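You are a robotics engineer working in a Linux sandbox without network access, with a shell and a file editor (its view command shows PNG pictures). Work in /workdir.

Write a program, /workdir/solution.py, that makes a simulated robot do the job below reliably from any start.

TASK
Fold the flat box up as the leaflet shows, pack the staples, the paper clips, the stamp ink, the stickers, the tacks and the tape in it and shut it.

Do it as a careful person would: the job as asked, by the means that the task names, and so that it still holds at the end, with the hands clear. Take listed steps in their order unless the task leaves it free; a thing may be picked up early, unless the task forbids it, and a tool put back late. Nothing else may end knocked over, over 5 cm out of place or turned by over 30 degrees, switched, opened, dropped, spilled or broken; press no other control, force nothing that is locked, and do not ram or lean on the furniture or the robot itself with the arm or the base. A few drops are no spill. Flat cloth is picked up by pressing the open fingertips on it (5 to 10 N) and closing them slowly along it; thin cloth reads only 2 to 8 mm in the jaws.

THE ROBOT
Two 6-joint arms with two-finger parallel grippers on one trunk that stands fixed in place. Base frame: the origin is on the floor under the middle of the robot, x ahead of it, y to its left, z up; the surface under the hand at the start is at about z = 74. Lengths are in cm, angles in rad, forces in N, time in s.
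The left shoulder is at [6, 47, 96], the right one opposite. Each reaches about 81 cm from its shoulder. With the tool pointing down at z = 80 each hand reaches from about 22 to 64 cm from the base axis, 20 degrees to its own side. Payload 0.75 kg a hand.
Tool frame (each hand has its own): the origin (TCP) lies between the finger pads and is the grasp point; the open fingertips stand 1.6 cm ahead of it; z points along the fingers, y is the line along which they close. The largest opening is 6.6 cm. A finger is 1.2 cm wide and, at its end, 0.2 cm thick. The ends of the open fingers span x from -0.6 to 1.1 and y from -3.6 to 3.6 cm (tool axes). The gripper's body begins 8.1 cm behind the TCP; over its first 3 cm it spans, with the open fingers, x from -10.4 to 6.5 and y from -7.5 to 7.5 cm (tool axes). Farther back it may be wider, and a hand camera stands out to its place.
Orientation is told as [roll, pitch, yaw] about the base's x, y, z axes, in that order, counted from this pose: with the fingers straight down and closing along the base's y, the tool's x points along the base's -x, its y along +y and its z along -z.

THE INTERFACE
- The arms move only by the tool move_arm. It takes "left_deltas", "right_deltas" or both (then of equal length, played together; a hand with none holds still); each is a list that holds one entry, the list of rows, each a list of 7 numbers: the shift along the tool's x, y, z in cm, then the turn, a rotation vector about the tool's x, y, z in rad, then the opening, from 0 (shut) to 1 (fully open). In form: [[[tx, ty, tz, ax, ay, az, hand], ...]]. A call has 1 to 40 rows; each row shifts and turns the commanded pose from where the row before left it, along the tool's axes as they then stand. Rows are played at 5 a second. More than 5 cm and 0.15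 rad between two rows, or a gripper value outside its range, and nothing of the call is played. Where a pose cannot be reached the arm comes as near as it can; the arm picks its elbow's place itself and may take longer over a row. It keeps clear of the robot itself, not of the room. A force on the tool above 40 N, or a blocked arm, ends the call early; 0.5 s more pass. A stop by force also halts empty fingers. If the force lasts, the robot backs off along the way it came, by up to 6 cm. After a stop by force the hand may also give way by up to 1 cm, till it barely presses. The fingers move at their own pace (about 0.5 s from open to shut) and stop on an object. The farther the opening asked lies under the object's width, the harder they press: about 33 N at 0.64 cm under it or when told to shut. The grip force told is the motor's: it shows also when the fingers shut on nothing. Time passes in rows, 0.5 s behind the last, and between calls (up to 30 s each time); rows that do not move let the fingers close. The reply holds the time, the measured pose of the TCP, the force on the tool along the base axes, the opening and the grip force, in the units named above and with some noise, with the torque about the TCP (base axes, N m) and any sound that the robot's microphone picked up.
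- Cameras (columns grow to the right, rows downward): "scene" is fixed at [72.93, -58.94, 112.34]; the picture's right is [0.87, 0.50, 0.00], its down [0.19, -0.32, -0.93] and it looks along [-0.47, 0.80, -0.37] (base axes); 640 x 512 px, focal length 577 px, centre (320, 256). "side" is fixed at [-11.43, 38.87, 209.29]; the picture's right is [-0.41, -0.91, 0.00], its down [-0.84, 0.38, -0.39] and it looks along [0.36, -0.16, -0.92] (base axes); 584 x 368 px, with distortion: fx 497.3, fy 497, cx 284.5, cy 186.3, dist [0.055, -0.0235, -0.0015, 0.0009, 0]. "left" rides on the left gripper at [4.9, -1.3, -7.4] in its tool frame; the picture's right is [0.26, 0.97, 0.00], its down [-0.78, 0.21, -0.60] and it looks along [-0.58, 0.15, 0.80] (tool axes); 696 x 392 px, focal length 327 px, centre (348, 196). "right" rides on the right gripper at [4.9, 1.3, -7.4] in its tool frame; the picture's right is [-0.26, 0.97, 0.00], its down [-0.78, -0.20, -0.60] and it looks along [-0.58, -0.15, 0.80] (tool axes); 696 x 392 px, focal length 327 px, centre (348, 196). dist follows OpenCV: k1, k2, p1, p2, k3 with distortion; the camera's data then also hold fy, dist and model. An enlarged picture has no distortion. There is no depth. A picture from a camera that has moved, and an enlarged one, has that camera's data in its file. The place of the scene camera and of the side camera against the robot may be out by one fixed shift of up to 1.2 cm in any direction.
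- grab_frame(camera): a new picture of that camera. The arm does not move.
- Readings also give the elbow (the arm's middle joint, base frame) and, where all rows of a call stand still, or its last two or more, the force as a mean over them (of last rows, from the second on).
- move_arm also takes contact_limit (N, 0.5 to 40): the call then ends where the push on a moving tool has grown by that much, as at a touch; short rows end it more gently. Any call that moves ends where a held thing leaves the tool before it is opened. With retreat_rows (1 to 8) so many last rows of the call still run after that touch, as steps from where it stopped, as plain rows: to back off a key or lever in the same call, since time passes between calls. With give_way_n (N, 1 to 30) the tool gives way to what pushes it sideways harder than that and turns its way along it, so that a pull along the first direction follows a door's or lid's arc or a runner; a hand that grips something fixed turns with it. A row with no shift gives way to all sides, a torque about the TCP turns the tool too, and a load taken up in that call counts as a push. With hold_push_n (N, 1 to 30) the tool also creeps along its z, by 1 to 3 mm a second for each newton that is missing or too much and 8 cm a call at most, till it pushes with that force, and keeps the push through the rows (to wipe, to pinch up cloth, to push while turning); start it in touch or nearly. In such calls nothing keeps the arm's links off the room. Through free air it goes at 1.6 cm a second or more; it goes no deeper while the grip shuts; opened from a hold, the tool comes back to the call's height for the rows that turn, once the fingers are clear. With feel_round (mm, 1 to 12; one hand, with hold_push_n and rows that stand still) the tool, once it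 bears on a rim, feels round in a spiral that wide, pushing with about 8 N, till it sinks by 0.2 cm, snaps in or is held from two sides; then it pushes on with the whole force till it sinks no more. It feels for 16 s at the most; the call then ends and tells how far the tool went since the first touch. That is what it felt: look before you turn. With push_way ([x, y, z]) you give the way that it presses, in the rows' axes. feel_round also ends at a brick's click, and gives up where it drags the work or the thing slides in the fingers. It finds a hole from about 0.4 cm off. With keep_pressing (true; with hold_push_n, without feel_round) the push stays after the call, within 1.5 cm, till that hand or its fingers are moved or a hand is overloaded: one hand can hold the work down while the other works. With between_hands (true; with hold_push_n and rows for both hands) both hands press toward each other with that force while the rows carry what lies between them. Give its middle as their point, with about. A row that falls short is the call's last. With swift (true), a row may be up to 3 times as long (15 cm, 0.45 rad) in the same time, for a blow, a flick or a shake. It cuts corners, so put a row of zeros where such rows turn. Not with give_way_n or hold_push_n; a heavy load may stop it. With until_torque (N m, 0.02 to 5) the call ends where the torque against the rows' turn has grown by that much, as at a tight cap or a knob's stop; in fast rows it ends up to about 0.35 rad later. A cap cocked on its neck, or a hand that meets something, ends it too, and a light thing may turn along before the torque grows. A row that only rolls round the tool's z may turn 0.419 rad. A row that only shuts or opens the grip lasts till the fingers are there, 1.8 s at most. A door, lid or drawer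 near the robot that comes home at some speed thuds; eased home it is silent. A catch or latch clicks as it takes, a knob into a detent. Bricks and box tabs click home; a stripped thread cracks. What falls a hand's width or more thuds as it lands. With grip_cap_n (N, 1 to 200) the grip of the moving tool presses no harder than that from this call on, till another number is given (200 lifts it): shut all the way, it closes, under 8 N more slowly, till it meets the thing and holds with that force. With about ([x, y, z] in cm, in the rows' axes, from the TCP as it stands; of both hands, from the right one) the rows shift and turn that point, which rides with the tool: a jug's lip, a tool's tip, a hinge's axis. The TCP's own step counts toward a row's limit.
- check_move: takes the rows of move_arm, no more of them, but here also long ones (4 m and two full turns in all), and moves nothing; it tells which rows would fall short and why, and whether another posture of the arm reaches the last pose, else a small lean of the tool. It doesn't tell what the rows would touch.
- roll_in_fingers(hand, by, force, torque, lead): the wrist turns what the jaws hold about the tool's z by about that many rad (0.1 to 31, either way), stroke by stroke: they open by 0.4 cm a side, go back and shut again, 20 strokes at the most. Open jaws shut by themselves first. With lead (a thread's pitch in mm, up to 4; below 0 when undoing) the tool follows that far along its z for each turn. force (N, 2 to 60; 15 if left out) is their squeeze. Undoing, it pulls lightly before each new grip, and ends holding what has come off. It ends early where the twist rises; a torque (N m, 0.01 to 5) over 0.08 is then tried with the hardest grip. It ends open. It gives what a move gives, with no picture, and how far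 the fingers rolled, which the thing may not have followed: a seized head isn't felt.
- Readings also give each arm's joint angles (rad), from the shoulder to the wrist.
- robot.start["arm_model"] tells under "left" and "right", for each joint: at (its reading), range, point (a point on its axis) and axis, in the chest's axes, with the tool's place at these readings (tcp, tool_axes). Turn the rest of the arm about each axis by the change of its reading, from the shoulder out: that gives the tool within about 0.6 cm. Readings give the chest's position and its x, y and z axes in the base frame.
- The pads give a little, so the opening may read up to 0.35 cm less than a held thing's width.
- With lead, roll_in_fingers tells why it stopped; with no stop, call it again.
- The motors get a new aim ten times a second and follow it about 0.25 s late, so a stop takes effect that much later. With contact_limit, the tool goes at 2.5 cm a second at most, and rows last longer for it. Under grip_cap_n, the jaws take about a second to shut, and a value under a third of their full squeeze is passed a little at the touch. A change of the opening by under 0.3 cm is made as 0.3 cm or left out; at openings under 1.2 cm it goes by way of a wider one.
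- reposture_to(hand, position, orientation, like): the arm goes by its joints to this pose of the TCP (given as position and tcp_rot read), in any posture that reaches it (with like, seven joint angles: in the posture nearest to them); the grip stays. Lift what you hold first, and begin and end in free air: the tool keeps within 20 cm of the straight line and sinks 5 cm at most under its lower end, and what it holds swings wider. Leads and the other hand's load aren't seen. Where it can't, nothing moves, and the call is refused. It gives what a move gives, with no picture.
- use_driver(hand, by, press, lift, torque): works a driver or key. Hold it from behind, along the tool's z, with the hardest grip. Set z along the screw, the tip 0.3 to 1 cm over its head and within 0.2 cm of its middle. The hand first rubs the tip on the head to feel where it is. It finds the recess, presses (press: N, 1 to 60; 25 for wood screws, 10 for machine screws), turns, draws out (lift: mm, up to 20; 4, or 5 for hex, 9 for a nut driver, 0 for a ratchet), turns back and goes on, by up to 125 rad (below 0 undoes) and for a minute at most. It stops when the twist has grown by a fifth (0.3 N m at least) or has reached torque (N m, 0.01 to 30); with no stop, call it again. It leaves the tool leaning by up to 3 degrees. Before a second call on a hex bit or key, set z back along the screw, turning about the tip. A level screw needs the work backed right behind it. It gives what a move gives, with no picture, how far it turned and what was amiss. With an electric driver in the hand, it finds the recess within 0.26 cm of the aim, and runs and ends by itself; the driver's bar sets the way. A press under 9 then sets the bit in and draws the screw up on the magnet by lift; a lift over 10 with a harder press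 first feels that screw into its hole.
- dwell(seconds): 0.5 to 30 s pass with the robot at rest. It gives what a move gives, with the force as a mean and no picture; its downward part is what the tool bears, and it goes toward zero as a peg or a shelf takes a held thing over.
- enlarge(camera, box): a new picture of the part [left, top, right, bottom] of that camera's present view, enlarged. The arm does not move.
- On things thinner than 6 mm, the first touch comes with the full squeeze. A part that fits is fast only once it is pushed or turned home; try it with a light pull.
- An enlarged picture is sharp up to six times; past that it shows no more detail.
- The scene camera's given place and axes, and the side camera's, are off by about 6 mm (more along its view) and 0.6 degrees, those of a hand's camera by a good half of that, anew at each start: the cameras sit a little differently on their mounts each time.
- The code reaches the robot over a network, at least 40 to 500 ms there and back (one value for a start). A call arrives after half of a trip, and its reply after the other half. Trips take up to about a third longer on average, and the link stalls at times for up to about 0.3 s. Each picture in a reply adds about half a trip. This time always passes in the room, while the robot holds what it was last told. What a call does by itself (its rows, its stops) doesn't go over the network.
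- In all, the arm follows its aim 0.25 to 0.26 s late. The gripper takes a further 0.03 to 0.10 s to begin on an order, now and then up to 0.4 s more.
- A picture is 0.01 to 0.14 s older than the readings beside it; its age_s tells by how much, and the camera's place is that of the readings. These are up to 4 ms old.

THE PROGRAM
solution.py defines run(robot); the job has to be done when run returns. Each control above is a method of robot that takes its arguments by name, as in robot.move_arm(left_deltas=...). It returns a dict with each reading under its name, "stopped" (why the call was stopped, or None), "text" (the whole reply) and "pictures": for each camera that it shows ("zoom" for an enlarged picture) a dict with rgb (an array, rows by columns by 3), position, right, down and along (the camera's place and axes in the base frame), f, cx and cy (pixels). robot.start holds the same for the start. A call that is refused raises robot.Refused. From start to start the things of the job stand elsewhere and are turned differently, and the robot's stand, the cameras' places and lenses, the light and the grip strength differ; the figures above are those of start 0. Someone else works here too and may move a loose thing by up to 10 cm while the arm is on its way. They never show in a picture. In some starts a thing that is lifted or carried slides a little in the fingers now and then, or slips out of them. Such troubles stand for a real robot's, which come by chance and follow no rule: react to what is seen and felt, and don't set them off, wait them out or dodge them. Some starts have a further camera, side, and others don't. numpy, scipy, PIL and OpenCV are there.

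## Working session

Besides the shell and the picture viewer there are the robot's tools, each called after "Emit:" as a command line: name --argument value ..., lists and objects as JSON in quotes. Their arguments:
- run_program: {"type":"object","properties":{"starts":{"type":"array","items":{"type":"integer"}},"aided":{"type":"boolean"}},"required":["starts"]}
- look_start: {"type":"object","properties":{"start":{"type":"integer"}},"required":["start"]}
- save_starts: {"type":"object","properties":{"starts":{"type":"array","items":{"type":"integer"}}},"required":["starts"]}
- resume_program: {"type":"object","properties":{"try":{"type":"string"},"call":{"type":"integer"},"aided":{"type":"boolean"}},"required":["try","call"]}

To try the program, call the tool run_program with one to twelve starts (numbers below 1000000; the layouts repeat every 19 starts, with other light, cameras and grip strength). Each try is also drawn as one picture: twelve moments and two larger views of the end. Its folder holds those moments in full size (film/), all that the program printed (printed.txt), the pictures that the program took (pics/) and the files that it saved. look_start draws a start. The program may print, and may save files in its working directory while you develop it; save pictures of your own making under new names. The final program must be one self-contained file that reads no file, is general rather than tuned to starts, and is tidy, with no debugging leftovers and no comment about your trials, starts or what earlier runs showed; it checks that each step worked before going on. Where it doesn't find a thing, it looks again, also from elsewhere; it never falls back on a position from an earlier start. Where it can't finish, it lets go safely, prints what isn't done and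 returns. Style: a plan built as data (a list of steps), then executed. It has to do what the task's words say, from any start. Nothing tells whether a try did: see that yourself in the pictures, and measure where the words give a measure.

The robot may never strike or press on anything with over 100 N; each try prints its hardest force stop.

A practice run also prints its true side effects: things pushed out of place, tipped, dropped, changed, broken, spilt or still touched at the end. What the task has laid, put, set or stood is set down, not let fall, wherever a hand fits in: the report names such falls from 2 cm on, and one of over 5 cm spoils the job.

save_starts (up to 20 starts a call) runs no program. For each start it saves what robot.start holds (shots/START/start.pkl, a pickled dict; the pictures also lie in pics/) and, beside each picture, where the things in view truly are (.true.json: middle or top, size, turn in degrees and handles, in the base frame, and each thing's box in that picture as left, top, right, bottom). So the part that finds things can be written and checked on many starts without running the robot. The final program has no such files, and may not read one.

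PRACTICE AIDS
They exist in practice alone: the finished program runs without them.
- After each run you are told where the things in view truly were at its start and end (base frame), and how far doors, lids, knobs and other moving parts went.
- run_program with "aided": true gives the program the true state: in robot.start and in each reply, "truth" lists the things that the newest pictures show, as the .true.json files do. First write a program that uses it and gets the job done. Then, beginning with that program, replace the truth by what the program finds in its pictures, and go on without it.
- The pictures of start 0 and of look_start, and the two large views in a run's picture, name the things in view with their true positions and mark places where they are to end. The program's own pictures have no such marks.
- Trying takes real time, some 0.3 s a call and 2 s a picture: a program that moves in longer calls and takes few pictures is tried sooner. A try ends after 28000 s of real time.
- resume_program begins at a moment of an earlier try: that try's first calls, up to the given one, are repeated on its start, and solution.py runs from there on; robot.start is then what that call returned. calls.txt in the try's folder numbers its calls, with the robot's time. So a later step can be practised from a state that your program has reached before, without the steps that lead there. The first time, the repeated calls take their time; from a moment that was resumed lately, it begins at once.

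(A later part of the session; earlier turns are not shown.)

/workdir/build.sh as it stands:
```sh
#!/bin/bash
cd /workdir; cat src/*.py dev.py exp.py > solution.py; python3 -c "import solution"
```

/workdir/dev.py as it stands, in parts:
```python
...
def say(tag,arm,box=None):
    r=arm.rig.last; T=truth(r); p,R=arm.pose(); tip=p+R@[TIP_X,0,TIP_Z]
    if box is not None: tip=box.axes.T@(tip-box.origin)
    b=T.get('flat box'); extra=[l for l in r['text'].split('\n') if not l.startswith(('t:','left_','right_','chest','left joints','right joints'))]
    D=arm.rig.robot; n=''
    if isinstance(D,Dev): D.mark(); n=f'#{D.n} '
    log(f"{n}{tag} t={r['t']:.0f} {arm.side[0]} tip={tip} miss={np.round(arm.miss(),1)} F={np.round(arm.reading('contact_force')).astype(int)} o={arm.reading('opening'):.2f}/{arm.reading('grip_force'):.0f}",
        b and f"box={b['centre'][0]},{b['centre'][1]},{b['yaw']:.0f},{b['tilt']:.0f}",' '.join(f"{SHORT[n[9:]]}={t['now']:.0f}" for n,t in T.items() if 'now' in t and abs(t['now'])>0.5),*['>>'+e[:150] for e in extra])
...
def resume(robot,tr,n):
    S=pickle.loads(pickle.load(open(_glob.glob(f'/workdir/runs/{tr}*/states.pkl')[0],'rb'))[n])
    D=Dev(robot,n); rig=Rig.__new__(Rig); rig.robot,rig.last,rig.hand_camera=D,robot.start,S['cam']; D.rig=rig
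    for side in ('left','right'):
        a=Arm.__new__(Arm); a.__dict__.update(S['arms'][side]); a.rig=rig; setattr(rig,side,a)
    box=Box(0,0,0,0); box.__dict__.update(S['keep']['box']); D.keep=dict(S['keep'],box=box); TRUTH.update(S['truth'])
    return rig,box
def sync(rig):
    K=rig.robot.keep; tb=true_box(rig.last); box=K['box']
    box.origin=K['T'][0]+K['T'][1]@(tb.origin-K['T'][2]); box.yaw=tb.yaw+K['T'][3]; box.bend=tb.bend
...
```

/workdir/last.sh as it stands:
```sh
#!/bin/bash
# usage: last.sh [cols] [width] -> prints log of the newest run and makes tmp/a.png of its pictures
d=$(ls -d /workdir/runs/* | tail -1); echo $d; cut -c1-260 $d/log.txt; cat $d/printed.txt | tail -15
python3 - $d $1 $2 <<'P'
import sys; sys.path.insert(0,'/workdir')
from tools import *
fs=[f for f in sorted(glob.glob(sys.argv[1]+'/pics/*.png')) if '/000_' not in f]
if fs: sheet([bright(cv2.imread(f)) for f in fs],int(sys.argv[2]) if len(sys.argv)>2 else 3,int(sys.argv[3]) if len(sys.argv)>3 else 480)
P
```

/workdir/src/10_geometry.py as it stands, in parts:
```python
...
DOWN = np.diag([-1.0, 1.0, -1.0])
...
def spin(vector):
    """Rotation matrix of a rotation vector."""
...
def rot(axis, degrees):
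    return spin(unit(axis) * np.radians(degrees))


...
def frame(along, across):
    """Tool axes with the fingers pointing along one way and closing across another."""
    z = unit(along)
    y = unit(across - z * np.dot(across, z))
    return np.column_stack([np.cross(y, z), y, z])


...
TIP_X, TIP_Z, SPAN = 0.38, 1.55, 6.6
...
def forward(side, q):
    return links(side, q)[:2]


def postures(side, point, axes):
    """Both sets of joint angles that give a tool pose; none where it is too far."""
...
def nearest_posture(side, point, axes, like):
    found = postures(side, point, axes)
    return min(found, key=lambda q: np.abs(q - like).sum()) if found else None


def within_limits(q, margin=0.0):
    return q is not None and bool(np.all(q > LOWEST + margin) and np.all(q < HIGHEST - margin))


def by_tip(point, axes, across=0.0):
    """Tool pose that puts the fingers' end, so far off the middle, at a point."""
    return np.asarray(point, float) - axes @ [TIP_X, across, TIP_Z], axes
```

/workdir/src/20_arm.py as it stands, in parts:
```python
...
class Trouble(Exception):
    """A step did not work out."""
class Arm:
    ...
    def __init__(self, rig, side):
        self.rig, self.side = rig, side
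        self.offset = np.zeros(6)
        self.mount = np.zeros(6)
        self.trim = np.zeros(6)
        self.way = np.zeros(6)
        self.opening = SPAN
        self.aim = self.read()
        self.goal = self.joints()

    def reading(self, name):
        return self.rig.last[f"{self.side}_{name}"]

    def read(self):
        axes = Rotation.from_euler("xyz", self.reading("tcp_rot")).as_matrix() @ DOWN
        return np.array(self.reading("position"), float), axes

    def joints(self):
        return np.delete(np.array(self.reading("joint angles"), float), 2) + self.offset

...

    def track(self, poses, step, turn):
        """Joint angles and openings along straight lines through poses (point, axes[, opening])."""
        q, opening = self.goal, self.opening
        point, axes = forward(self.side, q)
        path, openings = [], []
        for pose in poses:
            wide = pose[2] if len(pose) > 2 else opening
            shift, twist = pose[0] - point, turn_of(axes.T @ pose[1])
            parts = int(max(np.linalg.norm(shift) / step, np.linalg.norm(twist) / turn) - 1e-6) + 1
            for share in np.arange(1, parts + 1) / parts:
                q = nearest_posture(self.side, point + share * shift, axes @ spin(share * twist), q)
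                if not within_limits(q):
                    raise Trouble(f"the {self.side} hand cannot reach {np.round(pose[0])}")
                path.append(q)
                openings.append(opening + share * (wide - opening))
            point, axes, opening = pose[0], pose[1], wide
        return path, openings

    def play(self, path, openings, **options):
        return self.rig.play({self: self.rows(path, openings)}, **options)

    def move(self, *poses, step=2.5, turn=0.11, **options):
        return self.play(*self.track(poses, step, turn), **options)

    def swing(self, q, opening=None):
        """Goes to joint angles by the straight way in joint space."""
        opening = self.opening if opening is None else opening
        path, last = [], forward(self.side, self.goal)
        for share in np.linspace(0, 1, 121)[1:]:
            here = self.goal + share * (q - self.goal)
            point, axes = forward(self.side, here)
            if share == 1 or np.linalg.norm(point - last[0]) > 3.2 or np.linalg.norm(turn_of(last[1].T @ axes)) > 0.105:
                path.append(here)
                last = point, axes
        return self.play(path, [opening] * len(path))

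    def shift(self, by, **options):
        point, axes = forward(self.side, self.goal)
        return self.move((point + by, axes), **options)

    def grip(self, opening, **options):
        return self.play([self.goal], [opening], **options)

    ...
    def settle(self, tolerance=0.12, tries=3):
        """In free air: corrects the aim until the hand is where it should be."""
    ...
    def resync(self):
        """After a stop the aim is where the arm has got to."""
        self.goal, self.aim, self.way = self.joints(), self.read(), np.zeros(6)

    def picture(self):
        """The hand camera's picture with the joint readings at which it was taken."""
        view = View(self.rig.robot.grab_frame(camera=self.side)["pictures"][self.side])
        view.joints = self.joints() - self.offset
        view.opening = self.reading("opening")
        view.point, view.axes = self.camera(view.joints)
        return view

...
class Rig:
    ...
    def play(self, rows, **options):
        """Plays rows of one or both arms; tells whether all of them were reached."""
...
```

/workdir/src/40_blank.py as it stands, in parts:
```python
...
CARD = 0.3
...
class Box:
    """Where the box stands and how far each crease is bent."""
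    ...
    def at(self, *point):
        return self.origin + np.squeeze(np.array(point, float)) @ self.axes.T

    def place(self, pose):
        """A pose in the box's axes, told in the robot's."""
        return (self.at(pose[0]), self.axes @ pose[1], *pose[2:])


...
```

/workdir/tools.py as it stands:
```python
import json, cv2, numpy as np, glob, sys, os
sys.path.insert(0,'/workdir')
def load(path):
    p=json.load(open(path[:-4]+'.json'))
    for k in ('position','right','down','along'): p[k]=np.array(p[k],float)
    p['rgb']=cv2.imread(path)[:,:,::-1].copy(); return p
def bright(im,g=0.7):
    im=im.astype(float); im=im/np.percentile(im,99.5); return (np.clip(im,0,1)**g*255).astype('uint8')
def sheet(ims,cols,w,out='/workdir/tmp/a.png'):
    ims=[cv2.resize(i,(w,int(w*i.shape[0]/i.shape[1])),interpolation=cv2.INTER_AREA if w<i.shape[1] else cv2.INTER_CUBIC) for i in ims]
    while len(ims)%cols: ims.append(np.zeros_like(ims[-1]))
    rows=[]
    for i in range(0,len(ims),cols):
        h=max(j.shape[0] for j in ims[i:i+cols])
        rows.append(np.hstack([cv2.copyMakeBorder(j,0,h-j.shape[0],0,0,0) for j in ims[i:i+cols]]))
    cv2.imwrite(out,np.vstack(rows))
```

```bash
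cd /workdir && ./last.sh 3 500
```

```text
/workdir/runs/017_start11
#58 up t=125 l tip=[-11.1   -0.14   9.3 ] miss=[-0.  -0.1  0.1] F=[ 0 -1 -1] o=6.59/0 box=44.9,23.2,-2,0 LS=36
#59 down t=128 l tip=[-12.22   0.07   0.99] miss=[-0.   0.1  0.1] F=[ 1 -1  1] o=5.59/0 box=44.9,23.2,-2,0 LS=36
#60 fork 45 t=129 l tip=[-12.6    0.03   1.68] miss=[0. 0. 0.] F=[ 2 -1 -2] o=2.29/2 box=44.7,23.2,-2,0 LS=48 >>stopped in row 2 (left hand): the held thing left the tool; the commanded pose is now the measured one
#61 fork 60 t=130 l tip=[-11.82  -0.32   3.2 ] miss=[0. 0. 0.] F=[ 0  0 -1] o=1.37/5 box=45.1,22.9,-1,2 LS=58 >>stopped in row 2 (left hand): the held thing left the tool; the commanded pose is now the measured one
#62 fork 75 t=132 l tip=[-10.91  -0.31   3.6 ] miss=[0. 0. 0.] F=[-1  1  1] o=0.81/2 box=45.4,22.9,-1,2 LS=69 >>stopped in row 2 (left hand): the held thing left the tool; the commanded pose is now the measured one
#63 fork 88 t=133 l tip=[-10.16  -0.39   3.81] miss=[ 0.1 -0.4  0.7] F=[-3  2  0] o=0.67/4 box=45.9,22.8,-1,2 LS=72
#66 deeper t=136 l tip=[-9.89 -0.51  2.51] miss=[ 0.2 -0.5  0.9] F=[-2  0  1] o=1.52/2 box=47.3,22.8,0,0 LS=55
#67 pinch t=137 l tip=[-8.57 -0.51  3.22] miss=[ 1.5 -0.5  1.6] F=[ 2  2 10] o=0.22/33 box=46.8,22.7,-1,0 LS=84
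#68 fold 105 t=138 l tip=[-8.17 -0.52  3.17] miss=[ 1.5 -0.5  1.6] F=[ 3  1 10] o=0.22/33 box=46.4,22.7,-1,0 LS=100
#69 fold 120 t=140 l tip=[-8.14 -0.46  2.9 ] miss=[ 1.2 -0.5  1.5] F=[3 0 9] o=0.18/33 box=45.5,22.6,-2,0 LS=117
#70 fold 135 t=141 l tip=[-8.38 -0.36  2.4 ] miss=[ 0.7 -0.4  1.2] F=[-1  1  6] o=0.18/33 box=44.6,22.7,-3,0 LS=133
#71 fold 145 t=142 l tip=[-8.11 -0.36  2.24] miss=[ 0.8 -0.4  1.3] F=[-1  2  6] o=0.22/33 box=44.6,22.7,-3,0 LS=139 LFE=-3 LBE=-3
#73 back t=146 l tip=[-9.78 -0.67  3.22] miss=[ 0.3 -0.7  1.6] F=[-3  1 12] o=0.18/33 box=45.2,22.5,-2,0 LS=90 LFE=-1 LBE=-1
#74 open t=147 l tip=[-9.61 -0.73  3.15] miss=[ 0.5 -0.7  1.5] F=[ 1 -1  0] o=3.00/0 box=45.2,22.5,-2,0 LS=75 LFE=-1 LBE=-1
#75 up t=149 l tip=[-10.09  -0.36  10.31] miss=[ 0.  -0.3  0.7] F=[-1  1 -2] o=3.00/0 box=45.2,22.5,-2,0 LS=75 LBE=-1 LFE=-1
```

```bash
cd /workdir && python3 - <<'E'
s=open('src/20_arm.py').read()
s=s.replace('''    def picture(self):
        """The hand camera''','''    def rezero(self):
        """In free air: tells the controller outright where the aim is."""
        turned = Rotation.from_matrix(self.aim[1] @ DOWN).as_euler("xyz")
        self.rig.last = self.rig.robot.reposture_to(hand=self.side, position=self.aim[0].tolist(), orientation=turned.tolist(),
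                                                    like=list(self.reading("joint angles")))

    def picture(self):
        """The hand camera''')
open('src/20_arm.py','w').write(s)
E
cat > exp.py <<'E'
def run(robot):
    rig,box=resume(robot,'017',58); L=rig.left; robot=rig.robot; sync(rig)
    A=lambda a: rot(Y,a)@frame(-Z,X)
    G=lambda P,a,y=0: box.place(by_tip(P,A(a),y))
    F=lambda th,r: np.array([-10.15-r*np.cos(np.radians(th)),0,0.15+r*np.sin(np.radians(th))])
    L.rezero(); say('rezero',L,box)
    th=box.bend['left side']; e=F(th,5.35); deep=min(1.6,e[2]-0.7)
    o=deep/np.tan(np.radians(th))+2.2
    L.move(G((e[0]-0.8,0,7),0,-o/2)+(o,),G((e[0]-0.8,0,e[2]-deep),0,-o/2)); say('down',L,box)
    L.grip(0,grip_cap_n=12); say('close',L,box)
    ps=[]
    for t in np.linspace(th+5,90,6):
        e=F(t,5.35); o=deep/np.tan(np.radians(t))+0.2
        ps.append(G((e[0],0,e[2]-deep),0,-o/2))
    L.move(*ps,step=0.5); say(f'fork',L,box)
    L.move(*[G(F(t,5.35-deep),t-90) for t in (105,120,135)],turn=0.1); say(f'fold',L,box)
    for t in (150,160,168):
        g=np.radians(t-135); o=0.3/np.cos(g)+deep*np.sin(g)
        L.move(G(F(t,5.35-deep)+[0,0,0.15],45,-o/2)+(o+0.1,),step=0.4); say(f'over {t}',L,box)
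    rig.picture('scene')
    L.move(*[G(F(t,5.35-deep)+[0,0,0.15],min(45,t-90),-0.5)+(1.1,) for t in (150,135,120,105,90)],step=1); say('back',L,box); L.grip(3,grip_cap_n=200); say('open',L,box); L.shift([0,0,8]); say('up',L,box); sync(rig)
    # ear
    L.rezero()
    E=lambda e,r,z: np.array([-10.15+r*np.sin(np.radians(e)),-8.25-r*np.cos(np.radians(e)),z])
    H=lambda e,r,z: box.place(by_tip(E(e,r,z),rot(Z,e)@frame(-Z,X)))
    L.move(H(0,4,8)+(4,),H(0,4,3)); L.grip(0); say('ear',L,box)
    for e in (30,60,90,120,150):
        L.move(H(e-20,4,2.8),H(e-10,4,2.8),H(e,4,2.8)); say(f'ear {e}',L,box)
    rig.picture('scene')
    L.grip(1.5); say('open',L,box); L.shift([0,0,8]); say('up',L,box); sync(rig)
    rig.picture('scene')
E
./build.sh
```

```text
(no output)
```

Emit:
resume_program --try "017_start11" --call 58 --aided true

```text
start 11: the program ran to its end; ended at 171 s after 24 calls; force stops 0; side effects: flat box left front ear is still touched; picture: runs/018_start11/film.png
truly, at the start (base frame, cm): flat box middle [42.7, 23.6, 74.1], turned -3.0 degrees; staples middle [33.3, -20.1, 75.3], turned -22.0 degrees; flat box inside top [42.7, 23.8, 74.3], turned -3.0 degrees; paper clips middle [41.3, -23.9, 75.4], turned -29.0 degrees; stamp ink middle [36.6, -13.1, 75.7], turned -23.0 degrees; stickers middle [44.6, -16.8, 75.3], turned -27.0 degrees; tacks middle [39.9, -6.0, 75.4], turned -20.0 degrees; tape middle [47.9, -9.7, 75.3], turned -28.0 degrees; grey goods tray middle [40.6, -14.9, 74.6], turned -25.0 degrees; flat box left front ear middle [29.3, 13.0, 74.1], turned to -0.0 degrees (shut 90.0, open 0.0); flat box inner wall middle [41.8, 6.4, 74.1], turned to -0.0 degrees (shut 90.0, open 0.0); flat box wall top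 middle [41.9, 9.3, 74.1], turned to -0.0 degrees (shut 90.0, open 0.0); flat box front wall middle [42.1, 12.3, 74.1], turned to -0.0 degrees (shut 90.0, open 0.0); flat box left side middle [29.9, 24.3, 74.1], turned to 0.0 degrees (shut 90.0, open 0.0); flat box right front ear middle [54.9, 11.7, 74.1], turned to -0.0 degrees (shut 90.0, open 0.0); flat box left back ear middle [30.5, 35.5, 74.1], turned to 0.0 degrees (shut 90.0, open 0.0)
truly, at the end (base frame, cm): flat box middle [44.8, 24.4, 78.7], turned -2.0 degrees; staples middle [33.3, -20.1, 75.3], turned -22.0 degrees; flat box inside top [44.8, 24.5, 78.9], turned -2.0 degrees; paper clips middle [41.3, -23.9, 75.4], turned -29.0 degrees; stamp ink middle [36.6, -13.1, 75.7], turned -23.0 degrees; stickers middle [44.6, -16.8, 75.3], turned -27.0 degrees; tacks middle [39.9, -6.0, 75.4], turned -20.0 degrees; tape middle [47.9, -9.7, 75.3], turned -28.0 degrees; flat box left front ear middle [36.6, 18.0, 84.0], turned to 115.7 degrees (shut 90.0, open 0.0); flat box left side middle [34.1, 25.0, 82.7], turned to 69.4 degrees (shut 90.0, open 0.0); flat box front wall middle [44.5, 13.1, 79.9], turned to 0.1 degrees (shut 90.0, open 0.0); flat box wall top middle [44.5, 10.1, 80.2], turned to 0.0 degrees (shut 90.0, open 0.0); flat box inner wall middle [44.4, 7.2, 80.5], turned to 0.0 degrees (shut 90.0, open 0.0); flat box left back ear middle [34.3, 36.2, 81.5], turned to -0.8 degrees (shut 90.0, open 0.0); flat box back wall middle [45.0, 35.6, 77.6], turned to 0.0 degrees (shut 90.0, open 0.0); flat box right front ear middle [57.2, 12.7, 78.2], turned to 0.1 degrees (shut 90.0, open 0.0)
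truly, parts that move: flat box left front ear turns from 90 (shut) to 0 (open) degrees: -0 at the start, -8.5 to 149.6 on the way, 115.7 at the end; flat box inner wall turns from 90 (shut) to 0 (open) degrees: -0 at the start, -0 to -0 on the way, 0 at the end; flat box wall top turns from 90 (shut) to 0 (open) degrees: -0 at the start, -0 to -0 on the way, 0 at the end; flat box front wall turns from 90 (shut) to 0 (open) degrees: -0 at the start, -0 to 0.2 on the way, 0.1 at the end; flat box left side turns from 90 (shut) to 0 (open) degrees: 0 at the start, 0 to 140.9 on the way, 69.4 at the end; flat box right front ear turns from 90 (shut) to 0 (open) degrees: -0 at the start, -0 to 0.1 on the way, 0.1 at the end; flat box left back ear turns from 90 (shut) to 0 (open) degrees: 0 at the start, -8.6 to 0.1 on the way, -0.8 at the end; flat box back wall turns from 90 (shut) to 0 (open) degrees: 0.1 at the start, -0.1 to 0.1 on the way, 0 at the end
```

```bash
cd /workdir && ./last.sh 3 500
```

```text
/workdir/runs/018_start11
#59 rezero t=126 l tip=[-11.78  -0.03   9.39] miss=[ 0.  -0.1  0.2] F=[ 1  0 -2] o=6.59/0 box=44.9,23.2,-2,0 LS=36
#60 down t=129 l tip=[-13.22  -0.     1.8 ] miss=[-0.1 -0.   0.1] F=[0 0 1] o=4.40/0 box=44.9,23.2,-2,0 LS=36
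#61 close t=135 l tip=[-13.29   0.06   1.69] miss=[-0.2  0.1  0. ] F=[-1 -1  6] o=2.22/10 box=44.9,23.1,-2,0 LS=35
#62 fork t=138 l tip=[-9.95  0.02  4.07] miss=[0.1 0.  0.2] F=[-2  1  1] o=0.26/14 box=45.4,23.1,-2,0 LS=86
#63 fold t=141 l tip=[-7.36  0.06  3.12] miss=[0.1 0.1 0.3] F=[-2  1  2] o=0.30/13 box=45.2,23.1,-2,0 LS=130
#64 over 150 t=143 l tip=[-6.76 -0.07  2.35] miss=[-0.1 -0.1  0.4] F=[-3  1  4] o=1.11/2 box=45.8,23.1,-2,0 LS=133
#65 over 160 t=145 l tip=[-6.5  -0.05  1.97] miss=[-0.2 -0.   0.7] F=[-5  2  9] o=1.26/5 box=45.8,23.1,-2,0 LS=138 LFE=-3 LBE=-3
#66 over 168 t=146 l tip=[-6.4  -0.09  1.79] miss=[-0.3 -0.1  1.1] F=[-8  4 15] o=1.33/7 box=45.8,23.1,-2,0 LS=140 LFE=-6 LBE=-6
#68 back t=150 l tip=[-9.8  -0.01  4.26] miss=[-0.1  0.   0.2] F=[ 2 -1  0] o=1.11/0 box=45.9,23.1,-1,0 LS=80 LFE=-1 LBE=-1
#69 open t=151 l tip=[-9.76  0.05  4.26] miss=[-0.1  0.1  0.2] F=[ 2 -2 -1] o=3.03/0 box=45.9,23.1,-1,0 LS=80 LFE=-1 LBE=-1
#70 up t=153 l tip=[-9.82  0.05 12.25] miss=[-0.2  0.   0.2] F=[-1  1 -1] o=3.03/0 box=45.9,23.1,-1,0 LS=80 LFE=-1 LBE=-1
#73 ear t=158 l tip=[-10.42 -12.15   2.98] miss=[-0.3  0.1 -0. ] F=[0 1 3] o=0.18/33 box=45.7,23.1,-2,0 LS=90 LBE=-1
#74 ear 30 t=160 l tip=[ -8.27 -11.71   3.  ] miss=[-0.1 -0.   0.2] F=[-2  2  4] o=0.18/33 box=45.9,23.1,-1,0 LFE=29 LS=90 LBE=-1
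#75 ear 60 t=162 l tip=[ -6.83 -10.26   3.02] miss=[-0.1 -0.   0.2] F=[ 2 -3  0] o=0.18/33 box=45.9,23.2,-1,0 LFE=59 LS=90 LBE=-1
#76 ear 90 t=164 l tip=[-6.28 -8.34  3.09] miss=[-0.1 -0.1  0.3] F=[ 3 -2  0] o=0.18/33 box=45.9,23.3,-1,0 LFE=89 LS=90 LBE=-1
#77 ear 120 t=166 l tip=[-6.77 -6.3   3.  ] miss=[-0.1 -0.   0.2] F=[ 0 -2 -1] o=0.18/33 box=45.9,23.4,-1,0 LFE=119 LS=90 LBE=-1
#78 ear 150 t=168 l tip=[-8.17 -4.75  3.05] miss=[-0.   0.   0.3] F=[ 2 -2 -1] o=0.18/33 box=45.9,23.6,-1,0 LFE=149 LS=91 LBE=-1
#80 open t=169 l tip=[-8.29 -4.7   3.01] miss=[-0.1  0.1  0.2] F=[ 2 -1 -1] o=1.48/0 box=45.5,24.1,-2,0 LFE=127 LS=80 LBE=-1
#81 up t=171 l tip=[-8.29 -4.65 10.73] miss=[-0.1  0.1 -0.1] F=[ 0  0 -2] o=1.52/1 box=44.8,24.4,-2,10 LFE=116 LS=69 LBE=-1
```

```bash
cd /workdir && cat model.py | head -80; python3 - <<'E'
import json
J=json.load(open('/workdir/shots/16/pics/000_side.true.json')) if __import__('os').path.exists('/workdir/shots/16/pics/000_side.true.json') else None
import glob
T={}
for f in glob.glob('/workdir/shots/16/pics/*.true.json'):
    for t in json.load(open(f))['things']: T[t['name']]=t
import numpy as np
b=T['flat box']; a=np.radians(b['yaw']); R=np.array([[np.cos(a),np.sin(a),0],[-np.sin(a),np.cos(a),0],[0,0,1]])
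for n,t in T.items():
    if 'pivot' in t: print(n[9:],np.round(R@(np.array(t['pivot'])-b['centre']),2),[np.round(R@(np.array(h)-b['centre']),1) for h in t.get('handles',[])],t['shut_open'])
E
```

```text
def mirror(half): return half+[(-u,v) for u,v in half[::-1]]
PANELS={
 'base':(None,None,None,mirror([(10.15,-8.65),(10.15,8.65)])),
 'front wall':('base',(0,-8.65),(-1,0),mirror([(10.3,-14.05),(10.3,-8.65)])),
 'wall top':('front wall',(0,-14.05),(-1,0),mirror([(9.9,-14.65),(9.9,-14.05)])),
 'inner wall':('wall top',(0,-14.65),(-1,0),mirror([(3.8,-19.8),(4.0,-20.1),(7.2,-20.1),(7.4,-19.8),(9.6,-19.8),(9.9,-14.65)])),
 'back wall':('base',(0,8.65),(1,0),mirror([(10.2,8.65),(10.2,14.05)])),
 'lid':('back wall',(0,14.05),(1,0),mirror([(9.8,14.05),(9.8,30.45)])),
 'lid flap':('lid',(0,30.45),(1,0),mirror([(9.25,30.45),(8.1,34.95)])),
}
for n,s in (('left',-1),('right',1)):
    PANELS[n+' side']=('base',(s*10.15,0),(0,-s),[(s*u,v) for u,v in [(10.15,-8.4),(15.5,-8.4),(15.5,8.4),(10.15,8.4)]][::s])
    for e,t in (('front',-1),('back',1)):
        PANELS[f'{n} {e} ear']=(n+' side',(0,t*8.25),(t,0),[(s*u,t*v) for u,v in [(10.45,8.4),(15.3,8.4),(15.3,12.4),(14.35,14.36),(10.45,14.36)]][::s*t])
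    PANELS[n+' lid wing']=('lid',(s*9.7,0),(0,-s),[(s*u,v) for u,v in [(9.8,14.7),(10.6,14.9),(11.6,15.5),(12.5,16.5),(13.5,18),(14.25,19.65),(14.25,28),(9.8,29.75)]][::s])
def panel_frames(ang):
    T={'base':(np.eye(3),np.zeros(3))}
    for n,(par,piv,ax,_) in PANELS.items():
        if par is None: continue
        R=rot(ax+(0,),ang.get(n,0.)); p=np.array(piv+(0.,)); Rp,tp=T[par]
        T[n]=(Rp@R,tp+Rp@(p-R@p))
    return T
right side [1.022e+01 1.000e-02 0.000e+00] [] [90.0, 0.0]
right front ear [12.9  -8.22  0.  ] [array([ 12.5, -13.5,   0. ])] [90.0, 0.0]
front wall [ 0.1  -8.61  0.  ] [] [90.0, 0.0]
right back ear [12.84  8.42  0.  ] [array([12.4, 13.6,  0. ])] [90.0, 0.0]
back wall [-0.    8.62  0.  ] [] [90.0, 0.0]
wall top [  0.07 -13.93   0.  ] [] [90.0, 0.0]
```

```bash
cd /workdir && python3 - <<'E'
s=open('src/20_arm.py').read()
s=s.replace('''    def track(self, poses, step, turn):
        """Joint angles and openings along straight lines through poses (point, axes[, opening])."""
        q, opening = self.goal, self.opening
''','''    def track(self, poses, step, turn, start=None):
        """Joint angles and openings along straight lines through poses (point, axes[, opening])."""
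        q, opening = self.goal if start is None else start, self.opening
''')
s=s.replace('''    def shift(self, by, **options):''','''    def posture_for(self, poses):
        """The joint angles at the first pose from which all the others can be passed through, or None."""
        found = []
        for q in postures(self.side, *poses[0][:2]):
            try:
                path = self.track(poses, 4.0, 0.2, q)[0]
            except Trouble:
                continue
            if all(within_limits(p, 0.09) for p in path) and min(abs(p[4]) for p in path) > 0.12:
                found.append(q)
        return max(found, key=lambda q: q[4]) if found else None

    def effort(self, poses):
        """How far the joints have to turn to begin a path; infinite if it cannot be followed."""
        q = self.posture_for(poses)
        return np.inf if q is None else np.abs(q - self.goal).max() + 10 * (q[4] < 0)

    def begin(self, poses, opening, height):
        """Goes over at a safe height to above the first pose of a path."""
        above = [np.r_[poses[0][0][:2], max(height, poses[0][0][2])], poses[0][1]]
        q = self.posture_for([above, *poses])
        if q is None:
            raise Trouble(f"the {self.side} hand cannot work at {np.round(poses[0][0])}")
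        self.rise(height)
        self.swing(q, opening, grip_cap_n=200)

    def rise(self, height):
        lack = height - forward(self.side, self.goal)[0][2]
        if lack > 0.5:
            self.shift(Z * lack)

    def shift(self, by, **options):''')
s=s.replace('''    def swing(self, q, opening=None):''','''    def swing(self, q, opening=None, **options):''').replace('''return self.play(path, [opening] * len(path))''','''return self.play(path, [opening] * len(path), **options)''')
s=s.replace('''        self.goal, self.aim, self.way = self.joints(), self.read(), np.zeros(6)
''','''        self.goal, self.aim, self.way = self.joints(), self.read(), np.zeros(6)
        self.adrift = True
''').replace('''        self.opening = SPAN
''','''        self.opening = SPAN
        self.adrift = True
''').replace('''                                                    like=list(self.reading("joint angles")))
''','''                                                    like=list(self.reading("joint angles")))
        self.adrift = False
''').replace('''        self.swing(q, opening, grip_cap_n=200)
''','''        self.swing(q, opening, grip_cap_n=200)
        if self.adrift:
            self.rezero()
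''')
open('src/20_arm.py','w').write(s)
E
cat > src/60_folding.py <<'E'
# ---------------------------------------------------------------- folding flaps

def rest_after(angle):
    """Where a crease springs back to after it has been bent so far."""
    return max(0.0, 0.6 * (angle - 14))


def cos(degrees):
    return np.cos(np.radians(degrees))


def sin(degrees):
    return np.sin(np.radians(degrees))


class Flap:
    """A flap that rises from a panel lying on the table, and one place along its crease to work at."""

    def __init__(self, box, crease, out, width, knuckle=0.0, lead=0.0):
        self.box, self.width, self.knuckle, self.lead = box, width, knuckle, lead
        self.hinge, self.out = np.array([*crease, CARD / 2]), np.array([*out, 0.0])
        self.sense = 1

    def point(self, out, height):
        return np.r_[(self.hinge + out * self.out)[:2], height]

    def edge(self, angle, short=0.0):
        """How far out and how high the flap's free edge is at an angle."""
        radius, angle = self.width - short, angle + self.lead
        return np.array([radius * cos(angle) + self.knuckle * cos(angle / 2),
                         radius * sin(angle) + self.knuckle * sin(angle / 2) + CARD / 2])

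    def hand(self, place, lean, across=0.0, opening=None):
        """The pose with the fingers' end at (out, height), leaning over the parent panel; across > 0 means the inner finger."""
        axes = rot(np.cross(self.out, Z), lean) @ frame(-Z, -self.sense * self.out)
        pose = self.box.place(by_tip(self.point(*place), axes, self.sense * across))
        return pose if opening is None else (*pose, opening)

    def choose_sense(self, arm, lean):
        def effort(sense):
            self.sense = sense
            return arm.effort([self.hand((self.width / 2, 12), 0), self.hand((self.width / 2, 0), -5), self.hand((-3, 1.5), lean)])

        self.sense = min((1, -1), key=effort)


def prise(arm, flap, angle, lean=46):
    """One finger holds the parent panel down, the other grips the flap's edge and levers it up; tells whether it held."""
    reach, height = flap.edge(angle)
    wide = 6.55 if flap.width > 5.5 or angle > 15 else flap.width + flap.knuckle + 0.9
    wide = min(wide, 6.55)
    flat = height < 0.9 and not flap.lead
    first, second = (-5, -2.5) if flat else (0, 0)

    def outer(out, z, tilt):
        return flap.hand((reach + out, z), tilt, -wide / 2)

    flap.choose_sense(arm, lean)
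    low = 0.0 if flat else 0.55
    arm.begin([outer(1.2, 1.0, first)], wide, flap.box.origin[2] + 12)
    arm.move(outer(1.2, 1.0, first))
    arm.move(outer(0.5, 0.6, first), step=0.6)
    arm.settle()
    arm.move(outer(0.4, low - 0.05, first), outer(-0.3, low - 0.05, first), outer(-0.3, -0.55 if flat else -0.3, second), step=0.35)
    say('press', arm, flap.box)
    arm.grip(0, grip_cap_n=12)
    say('close', arm, flap.box)
    held = arm.reading("opening")
    if held > reach - 0.6:
        inner = np.array([reach - 0.3 - (wide + held) / 2, -0.4])
        pivot, rise, radius = np.array([reach - held, CARD / 2]), height - CARD / 2, np.hypot(reach, height - CARD / 2)
        path = []
        for tilt in np.linspace(second, lean, 7)[1:]:
            across = np.array([cos(tilt), sin(tilt)])
            base = pivot + rise * np.array([-sin(tilt), cos(tilt)])
            gap = -base @ across + np.sqrt(max((base @ across) ** 2 - base @ base + radius ** 2, 0))
            path.append(flap.hand(inner, tilt, gap / 2))
        arm.move(*path, turn=0.147)
        say('tilt', arm, flap.box)
        held = arm.reading("grip_force") > 4 and arm.reading("opening") > gap - 0.8
        arm.move(flap.hand(inner + [0, 0.5], lean, SPAN / 2 - 0.3, SPAN), step=0.4, grip_cap_n=200)
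        arm.move(flap.hand(inner + [-1.0, 3.0], lean - 15, SPAN / 2), flap.hand(inner + [-1.0, 10.0], 0, SPAN / 2))
    else:
        held = False
        arm.move((forward(arm.side, arm.goal)[0] + Z, forward(arm.side, arm.goal)[1], SPAN), grip_cap_n=200)
    arm.rise(flap.box.origin[2] + 12)
    return held


def bend_over(arm, flap, angle, to):
    """Takes a raised flap by its faces, bends it over to an angle and lets it come back."""
    reach, height = flap.edge(angle)
    deep = min(1.7, height - 0.75)
    wide = min(deep / np.tan(np.radians(angle)) + 2.2, 6.5)
    flap.choose_sense(arm, 50)
    start = flap.hand((reach + 0.8, height - deep), 0, -wide / 2)
    arm.begin([start], wide, flap.box.origin[2] + 12)
    arm.move(start)
    arm.settle()
    arm.grip(0, grip_cap_n=12)
    say('close', arm, flap.box)
    arm.move(*[flap.hand(flap.edge(a) - [0, deep], 0, -deep / np.tan(np.radians(a)) / 2 - 0.1) for a in np.linspace(angle + 5, 90, 6)], step=0.5)
    say('fork', arm, flap.box)
    held = 0.1 < arm.reading("opening") < 1.2

    def pinch(a, slack=None):
        lean = min(a - 90 + (4 if slack is None else 0), 50)
        gap = CARD if slack is None else CARD / cos(a - 90 - lean) + deep * sin(a - 90 - lean) + slack
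        return flap.hand(flap.edge(a, deep) + [0, 0.1], lean, (CARD - gap) / 2, None if slack is None else gap)

    if held:
        arm.move(*[pinch(a) for a in (105, 120, min(to, 136))], turn=0.1)
        say('fold', arm, flap.box)
        if to > 140:
            arm.move(*[pinch(a, 0.0) for a in np.linspace(150, to, 3)], step=0.4)
            say('over', arm, flap.box)
        arm.move(*[pinch(a, 0.7) for a in np.linspace(to, rest_after(to), 7)[1:]], step=1.0)
    arm.grip(3.5, grip_cap_n=200)
    arm.rise(flap.box.origin[2] + 12)
    return held


def turn_ear(arm, box, s, t, to=150):
    """Pinches an ear of a raised side (s: left -1, right 1; t: front -1, back 1) and turns it in."""
    def pose(angle, sense, height=3.2):
        point = np.array([s * (10.15 - 4.3 * sin(angle)), t * (8.25 + 4.3 * cos(angle)), height])
        return box.place(by_tip(point, rot(Z, s * t * angle) @ frame(-Z, sense * X)))

    sense = min((1, -1), key=lambda k: arm.effort([pose(a, k) for a in np.linspace(0, to, 5)]))
    path = [pose(a, sense, 3.0) for a in np.arange(10, to + 1, 10)]
    start = pose(0, sense)
    arm.begin([start, *path], 4.5, box.origin[2] + 12)
    arm.move(start)
    arm.grip(0)
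    held = arm.reading("opening") > 0.1
    if held:
        arm.move(*path, turn=0.147)
        say('ear', arm, box)
        arm.move(*[pose(a, sense) for a in np.linspace(to, rest_after(to), 7)[1:]], turn=0.147)
    arm.grip(3.0)
    arm.rise(box.origin[2] + 12)
    return held


E
cat > exp.py <<'E'
def angle_of(box,name):
    return box.bend[name]+(box.bend['wall top'] if name=='inner wall' else 0)
def raise_flap(rig,box,name,flap,to):
    L=rig.left
    for i in range(5):
        a=angle_of(box,name)
        if a>17: break
        ok=prise(L,flap,a); say(f'prise {name} {ok}',L,box); sync(rig)
    ok=bend_over(L,flap,angle_of(box,name),to); say(f'bend {name} {ok}',L,box); sync(rig)
def run(robot):
    rig,box=resume(robot,'018',70); L=rig.left; robot=rig.robot; sync(rig); L.adrift=False
    raise_flap(rig,box,'right side',Flap(box,(10.15,0),(1,0),5.35),136)
    for s,t in ((-1,-1),(1,-1),(1,1),(-1,1)):
        ok=turn_ear(L,box,s,t); say(f'ear {ok}',L,box); sync(rig)
    raise_flap(rig,box,'inner wall',Flap(box,(0,-14.05),(0,-1),5.15,knuckle=0.6),170)
    rig.picture('scene')
E
./build.sh
```

```text
(no output)
```

Emit:
resume_program --try "018_start11" --call 70 --aided true

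```text
start 11: the program crashed; ended at 153 s after 0 calls; force stops 0; side effects: none; picture: runs/019_start11/film.png
truly, at the start (base frame, cm): flat box middle [42.7, 23.6, 74.1], turned -3.0 degrees; staples middle [33.3, -20.1, 75.3], turned -22.0 degrees; flat box inside top [42.7, 23.8, 74.3], turned -3.0 degrees; paper clips middle [41.3, -23.9, 75.4], turned -29.0 degrees; stamp ink middle [36.6, -13.1, 75.7], turned -23.0 degrees; stickers middle [44.6, -16.8, 75.3], turned -27.0 degrees; tacks middle [39.9, -6.0, 75.4], turned -20.0 degrees; tape middle [47.9, -9.7, 75.3], turned -28.0 degrees; grey goods tray middle [40.6, -14.9, 74.6], turned -25.0 degrees; flat box left front ear middle [29.3, 13.0, 74.1], turned to -0.0 degrees (shut 90.0, open 0.0); flat box inner wall middle [41.8, 6.4, 74.1], turned to -0.0 degrees (shut 90.0, open 0.0); flat box wall top middle [41.9, 9.3, 74.1], turned to -0.0 degrees (shut 90.0, open 0.0); flat box front wall middle [42.1, 12.3, 74.1], turned to -0.0 degrees (shut 90.0, open 0.0); flat box left side middle [29.9, 24.3, 74.1], turned to 0.0 degrees (shut 90.0, open 0.0); flat box right front ear middle [54.9, 11.7, 74.1], turned to -0.0 degrees (shut 90.0, open 0.0); flat box left back ear middle [30.5, 35.5, 74.1], turned to 0.0 degrees (shut 90.0, open 0.0)
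truly, at the end (base frame, cm): flat box middle [45.9, 23.1, 74.1], turned -1.0 degrees; staples middle [33.3, -20.1, 75.3], turned -22.0 degrees; flat box inside top [45.9, 23.3, 74.3], turned -1.0 degrees; paper clips middle [41.3, -23.9, 75.4], turned -29.0 degrees; stamp ink middle [36.6, -13.1, 75.7], turned -23.0 degrees; stickers middle [44.6, -16.8, 75.3], turned -27.0 degrees; tacks middle [39.9, -6.0, 75.4], turned -20.0 degrees; tape middle [47.9, -9.7, 75.3], turned -28.0 degrees; flat box left side middle [35.3, 23.4, 76.8], turned to 80.2 degrees (shut 90.0, open 0.0); flat box left front ear middle [34.9, 12.1, 76.8], turned to -0.8 degrees (shut 90.0, open 0.0); flat box left back ear middle [35.5, 34.6, 76.8], turned to -0.8 degrees (shut 90.0, open 0.0); flat box front wall middle [45.6, 11.8, 74.2], turned to 0.0 degrees (shut 90.0, open 0.0); flat box back wall middle [46.2, 34.4, 74.1], turned to 0.0 degrees (shut 90.0, open 0.0); flat box wall top middle [45.5, 8.8, 74.2], turned to 0.0 degrees (shut 90.0, open 0.0); flat box inner wall middle [45.4, 5.8, 74.2], turned to 0.0 degrees (shut 90.0, open 0.0); flat box left lid wing middle [34.7, 45.9, 74.2], turned to 0.0 degrees (shut 90.0, open 0.0)
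truly, parts that move: flat box left front ear turns from 90 (shut) to 0 (open) degrees: -0 at the start, -8.5 to -0 on the way, -0.8 at the end; flat box inner wall turns from 90 (shut) to 0 (open) degrees: -0 at the start, -0 to -0 on the way, 0 at the end; flat box wall top turns from 90 (shut) to 0 (open) degrees: -0 at the start, -0 to -0 on the way, 0 at the end; flat box front wall turns from 90 (shut) to 0 (open) degrees: -0 at the start, -0 to 0.1 on the way, 0 at the end; flat box left side turns from 90 (shut) to 0 (open) degrees: 0 at the start, 0 to 140.9 on the way, 80.2 at the end; flat box right front ear turns from 90 (shut) to 0 (open) degrees: -0 at the start, -0 to -0 on the way, -0 at the end; flat box left back ear turns from 90 (shut) to 0 (open) degrees: 0 at the start, -8.6 to 0.1 on the way, -0.8 at the end; flat box back wall turns from 90 (shut) to 0 (open) degrees: 0.1 at the start, 0 to 0.1 on the way, 0 at the end
Traceback (most recent call last):
  File "solution.py", line 692, in run
    raise_flap(rig,box,'right side',Flap(box,(10.15,0),(1,0),5.35),136)
    ~~~~~~~~~~^^^^^^^^^^^^^^^^^^^^^^^^^^^^^^^^^^^^^^^^^^^^^^^^^^^^^^^^^
  File "solution.py", line 688, in raise_flap
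    ok=prise(L,flap,a); say(f'prise {name} {ok}',L,box); sync(rig)
  File "solution.py", line 523, in prise
    arm.begin([outer(1.2, 1.0, first)], wide, flap.box.origin[2] + 12)
    ~~~~~~~~~^^^^^^^^^^^^^^^^^^^^^^^^^^^^^^^^^^^^^^^^^^^^^^^^^^^^^^^^^
  File "solution.py", line 213, in begin
    raise Trouble(f"the {self.side} hand cannot work at {np.round(poses[0][0])}")
<run_path>.Trouble: the left hand cannot work at [59. 22. 77.]
```

```bash
cd /workdir && ./last.sh 1 640
```

```text
/workdir/runs/019_start11
  File "<frozen runpy>", line 203, in _run_module_as_main
  File "<frozen runpy>", line 88, in _run_code
  File "solution.py", line 692, in run
    raise_flap(rig,box,'right side',Flap(box,(10.15,0),(1,0),5.35),136)
    ~~~~~~~~~~^^^^^^^^^^^^^^^^^^^^^^^^^^^^^^^^^^^^^^^^^^^^^^^^^^^^^^^^^
  File "solution.py", line 688, in raise_flap
    ok=prise(L,flap,a); say(f'prise {name} {ok}',L,box); sync(rig)
  File "solution.py", line 523, in prise
    arm.begin([outer(1.2, 1.0, first)], wide, flap.box.origin[2] + 12)
    ~~~~~~~~~^^^^^^^^^^^^^^^^^^^^^^^^^^^^^^^^^^^^^^^^^^^^^^^^^^^^^^^^^
  File "solution.py", line 213, in begin
    raise Trouble(f"the {self.side} hand cannot work at {np.round(poses[0][0])}")
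<run_path>.Trouble: the left hand cannot work at [59. 22. 77.]cut: /workdir/runs/019_start11/log.txt: No such file or directory
```

```bash
cd /workdir && cat >> src/60_folding.py <<'E'
def slide_box(arm, box, s, x, y, yaw):
    """Takes a raised side (s: left -1, right 1) by its faces and slides the box to a new place."""
    def pose(share, sense):
        there = Box(*(box.origin + share * (np.array([x, y, box.origin[2]]) - box.origin)), box.yaw + share * (yaw - box.yaw))
        return there.place(by_tip((s * 10.15, 2.0, 3.4), frame(-Z, sense * X)))

    sense = min((1, -1), key=lambda k: arm.effort([pose(0, k), pose(1, k)]))
    arm.begin([pose(0, sense), pose(1, sense)], 4.5, box.origin[2] + 12)
    arm.move(pose(0, sense))
    arm.grip(0)
    held = arm.reading("opening") > 0.1
    if held:
        arm.move(*[pose(share, sense) for share in (0.25, 0.5, 0.75, 1)], step=1.2, turn=0.04)
        box.origin[:2], box.yaw = (x, y), yaw
    arm.grip(3.5)
    arm.rise(box.origin[2] + 12)
    return held


E
python3 - <<'E'
s=open('/workdir/exp.py').read()
s=s.replace("    raise_flap(rig,box,'right side',Flap(box,(10.15,0)","    slide_box(L,box,-1,38,24,0); say('slid',L,box); sync(rig)\n    raise_flap(rig,box,'right side',Flap(box,(10.15,0)")
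open('/workdir/exp.py','w').write(s)
E
./build.sh; sed -i 's/cat $d\/printed.txt | tail -15/tail -1 $d\/printed.txt/' last.sh
```

```text
(no output)
```

Emit:
resume_program --try "018_start11" --call 70 --aided true

```text
start 11: the program crashed; ended at 243 s after 48 calls; force stops 0; side effects: none; picture: runs/020_start11/film.png
truly, at the start (base frame, cm): flat box middle [42.7, 23.6, 74.1], turned -3.0 degrees; staples middle [33.3, -20.1, 75.3], turned -22.0 degrees; flat box inside top [42.7, 23.8, 74.3], turned -3.0 degrees; paper clips middle [41.3, -23.9, 75.4], turned -29.0 degrees; stamp ink middle [36.6, -13.1, 75.7], turned -23.0 degrees; stickers middle [44.6, -16.8, 75.3], turned -27.0 degrees; tacks middle [39.9, -6.0, 75.4], turned -20.0 degrees; tape middle [47.9, -9.7, 75.3], turned -28.0 degrees; grey goods tray middle [40.6, -14.9, 74.6], turned -25.0 degrees; flat box left front ear middle [29.3, 13.0, 74.1], turned to -0.0 degrees (shut 90.0, open 0.0); flat box inner wall middle [41.8, 6.4, 74.1], turned to -0.0 degrees (shut 90.0, open 0.0); flat box wall top middle [41.9, 9.3, 74.1], turned to -0.0 degrees (shut 90.0, open 0.0); flat box front wall middle [42.1, 12.3, 74.1], turned to -0.0 degrees (shut 90.0, open 0.0); flat box left side middle [29.9, 24.3, 74.1], turned to 0.0 degrees (shut 90.0, open 0.0); flat box right front ear middle [54.9, 11.7, 74.1], turned to -0.0 degrees (shut 90.0, open 0.0); flat box left back ear middle [30.5, 35.5, 74.1], turned to 0.0 degrees (shut 90.0, open 0.0)
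truly, at the end (base frame, cm): flat box middle [29.9, 26.3, 74.2], turned -1.0 degrees; staples middle [33.3, -20.1, 75.3], turned -22.0 degrees; paper clips middle [41.3, -23.9, 75.4], turned -29.0 degrees; stamp ink middle [36.6, -13.1, 75.7], turned -23.0 degrees; stickers middle [44.6, -16.8, 75.3], turned -27.0 degrees; tacks middle [39.9, -6.0, 75.4], turned -20.0 degrees; tape middle [47.9, -9.7, 75.3], turned -28.0 degrees; flat box right side middle [42.7, 26.1, 74.2], turned to -0.0 degrees (shut 90.0, open 0.0); flat box right front ear middle [42.5, 14.9, 74.2], turned to 0.5 degrees (shut 90.0, open 0.0); flat box right back ear middle [42.9, 37.4, 74.2], turned to 0.4 degrees (shut 90.0, open 0.0); flat box front wall middle [29.7, 15.0, 74.2], turned to 0.0 degrees (shut 90.0, open 0.0); flat box wall top middle [29.7, 12.0, 74.2], turned to 0.0 degrees (shut 90.0, open 0.0); flat box back wall middle [30.1, 37.6, 74.2], turned to -0.0 degrees (shut 90.0, open 0.0); flat box inner wall middle [29.6, 9.1, 74.2], turned to 0.0 degrees (shut 90.0, open 0.0); flat box left side middle [19.3, 26.5, 76.8], turned to 80.2 degrees (shut 90.0, open 0.0); flat box left front ear middle [19.2, 15.2, 76.8], turned to 1.3 degrees (shut 90.0, open 0.0)
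truly, parts that move: flat box left front ear turns from 90 (shut) to 0 (open) degrees: -0 at the start, -0.8 to 1.3 on the way, 1.3 at the end; flat box inner wall turns from 90 (shut) to 0 (open) degrees: -0 at the start, -0 to -0 on the way, 0 at the end; flat box wall top turns from 90 (shut) to 0 (open) degrees: -0 at the start, -0 to -0 on the way, 0 at the end; flat box front wall turns from 90 (shut) to 0 (open) degrees: -0 at the start, -0 to 0.1 on the way, 0 at the end; flat box left side turns from 90 (shut) to 0 (open) degrees: 0 at the start, 0 to 89.5 on the way, 80.2 at the end; flat box right front ear turns from 90 (shut) to 0 (open) degrees: -0 at the start, -0 to 0.5 on the way, 0.5 at the end; flat box left back ear turns from 90 (shut) to 0 (open) degrees: 0 at the start, -0.8 to 0 on the way, -0.8 at the end; flat box back wall turns from 90 (shut) to 0 (open) degrees: 0 at the start, -0.1 to 0 on the way, -0 at the end
solution.py:557: RuntimeWarning: divide by zero encountered in scalar divide
  wide = min(deep / np.tan(np.radians(angle)) + 2.2, 6.5)
solution.py:96: RuntimeWarning: invalid value encountered in matmul
  return np.asarray(point, float) - axes @ [TIP_X, across, TIP_Z], axes
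Traceback (most recent call last):
  File "solution.py", line 712, in run
    raise_flap(rig,box,'right side',Flap(box,(10.15,0),(1,0),5.35),136)
    ~~~~~~~~~~^^^^^^^^^^^^^^^^^^^^^^^^^^^^^^^^^^^^^^^^^^^^^^^^^^^^^^^^^
  File "solution.py", line 708, in raise_flap
    ok=bend_over(L,flap,angle_of(box,name),to); say(f'bend {name} {ok}',L,box); sync(rig)
  File "solution.py", line 560, in bend_over
    arm.begin([start], wide, flap.box.origin[2] + 12)
    ~~~~~~~~~^^^^^^^^^^^^^^^^^^^^^^^^^^^^^^^^^^^^^^^^
  File "solution.py", line 213, in begin
    raise Trouble(f"the {self.side} hand cannot work at {np.round(poses[0][0])}")
<run_path>.Trouble: the left hand cannot work at [nan nan nan]
```

```bash
cd /workdir && ./last.sh 1 640
```

```text
/workdir/runs/020_start11
#76 slid t=163 l tip=[-10.45   2.05  10.65] miss=[-0.3  0.1  0.2] F=[ 0  0 -2] o=3.48/0 box=38.5,24.7,1,0 LS=80 LBE=-1 LFE=-1
#82 press t=172 l tip=[12.29  0.09  0.22] miss=[0.2 0.1 0.6] F=[2 0 4] o=6.29/0 box=38.4,24.8,1,0 
#83 close t=177 l tip=[12.39 -0.11  0.39] miss=[ 0.3 -0.1  0.8] F=[2 0 2] o=0.00/6 box=35.6,25.1,-2,0 
#85 prise right side False t=180 l tip=[11.82 -0.05 10.38] miss=[-0.3 -0.1 -0.1] F=[0 0 0] o=6.59/0 box=35.6,25.1,-2,0 
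#92 press t=189 l tip=[12.58  0.23  0.22] miss=[0.5 0.2 0.6] F=[ 1 -1  3] o=6.33/0 box=35.6,25.1,-2,0 
#93 close t=194 l tip=[12.66  0.18  0.36] miss=[0.6 0.2 0.8] F=[2 0 0] o=0.00/0 box=33.1,25.5,-4,0 
#95 prise right side False t=197 l tip=[12.26  0.23 10.41] miss=[ 0.2  0.2 -0. ] F=[ 0  0 -2] o=6.59/0 box=33.7,25.3,-4,0 
#100 press t=204 l tip=[12.35 -0.02  0.23] miss=[ 0.2 -0.   0.6] F=[ 1 -1  4] o=6.29/0 box=33.7,25.4,-4,0 
#101 close t=209 l tip=[12.12 -0.1   0.33] miss=[ 0.  -0.1  0.7] F=[1 0 0] o=0.00/0 box=30.9,25.9,-6,0 
#103 prise right side False t=213 l tip=[11.82 -0.27 10.43] miss=[-0.3 -0.2 -0. ] F=[ 0  0 -1] o=6.55/0 box=32.1,25.5,-5,0 
#108 press t=220 l tip=[12.43  0.02  0.24] miss=[ 0.3 -0.   0.7] F=[ 2 -1  7] o=6.29/1 box=32.1,25.5,-5,0 
#109 close t=225 l tip=[12.44 -0.08  0.35] miss=[ 0.3 -0.1  0.8] F=[1 0 2] o=0.00/8 box=29.5,26.1,-6,0 LS=81
#111 prise right side False t=228 l tip=[12.1   0.07 10.41] miss=[ 0.   0.1 -0. ] F=[ 0  0 -1] o=6.59/0 box=29.9,26.0,-6,0 LS=80
#115 press t=235 l tip=[12.4   0.03  0.15] miss=[ 0.3 -0.   0.6] F=[1 0 6] o=6.33/1 box=29.9,26.0,-6,0 LS=80
#116 close t=240 l tip=[12.57 -0.11  0.38] miss=[ 0.4 -0.2  0.8] F=[1 0 1] o=0.00/10 box=28.2,26.8,-2,0 LS=87
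#118 prise right side False t=243 l tip=[12.02 -0.1  10.19] miss=[-0.1 -0.1 -0.3] F=[ 0 -1 -2] o=6.59/0 box=29.9,26.3,-1,0 LS=80 LFE=1
<run_path>.Trouble: the left hand cannot work at [nan nan nan]
```

```bash
cd /workdir && cp exp.py exp_fold.py && cat > exp.py <<'E'
def run(robot):
    rig,box=resume(robot,'020',76); L=rig.left; robot=rig.robot; sync(rig)
    data=[]
    def rec():
        qc=nearest_posture('left',*L.aim,L.joints()-L.offset)
        data.append((qc,L.joints()-L.offset,np.array(L.reading('contact_force')),np.array(L.reading('torque'))))
    for (u,v),A in (((-4,5),frame(-Z,X)),((7,-5),frame(-Z,Y))):
        P=lambda d,t=np.zeros(3): box.place(by_tip(np.array([u,v,0.3])+d,spin(t)@A))
        L.begin([P(Z)],6.0,86); L.move(P(Z*0.6)); rec()
        for d,t in (((0,0,-0.3),(0,0,0)),((0,0,-0.7),(0,0,0)),((0.5,0,-0.7),(0,0,0)),((-0.5,0,-0.7),(0,0,0)),((0,0.6,-0.7),(0,0,0)),((0,-0.6,-0.7),(0,0,0)),((0,0,-0.7),(0,0,0.08)),((0,0,-0.7),(0,0,-0.08)),
                    ((0,0,-0.7),(0.05,0.05,0)),((0,0,-0.7),(-0.05,-0.05,0))):
            L.move(P(np.array(d),np.array(t))); rec()
        L.rise(86); rec()
    pickle.dump(data,open('stiff.pkl','wb'))
E
./build.sh
```

```text
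(no output)
```

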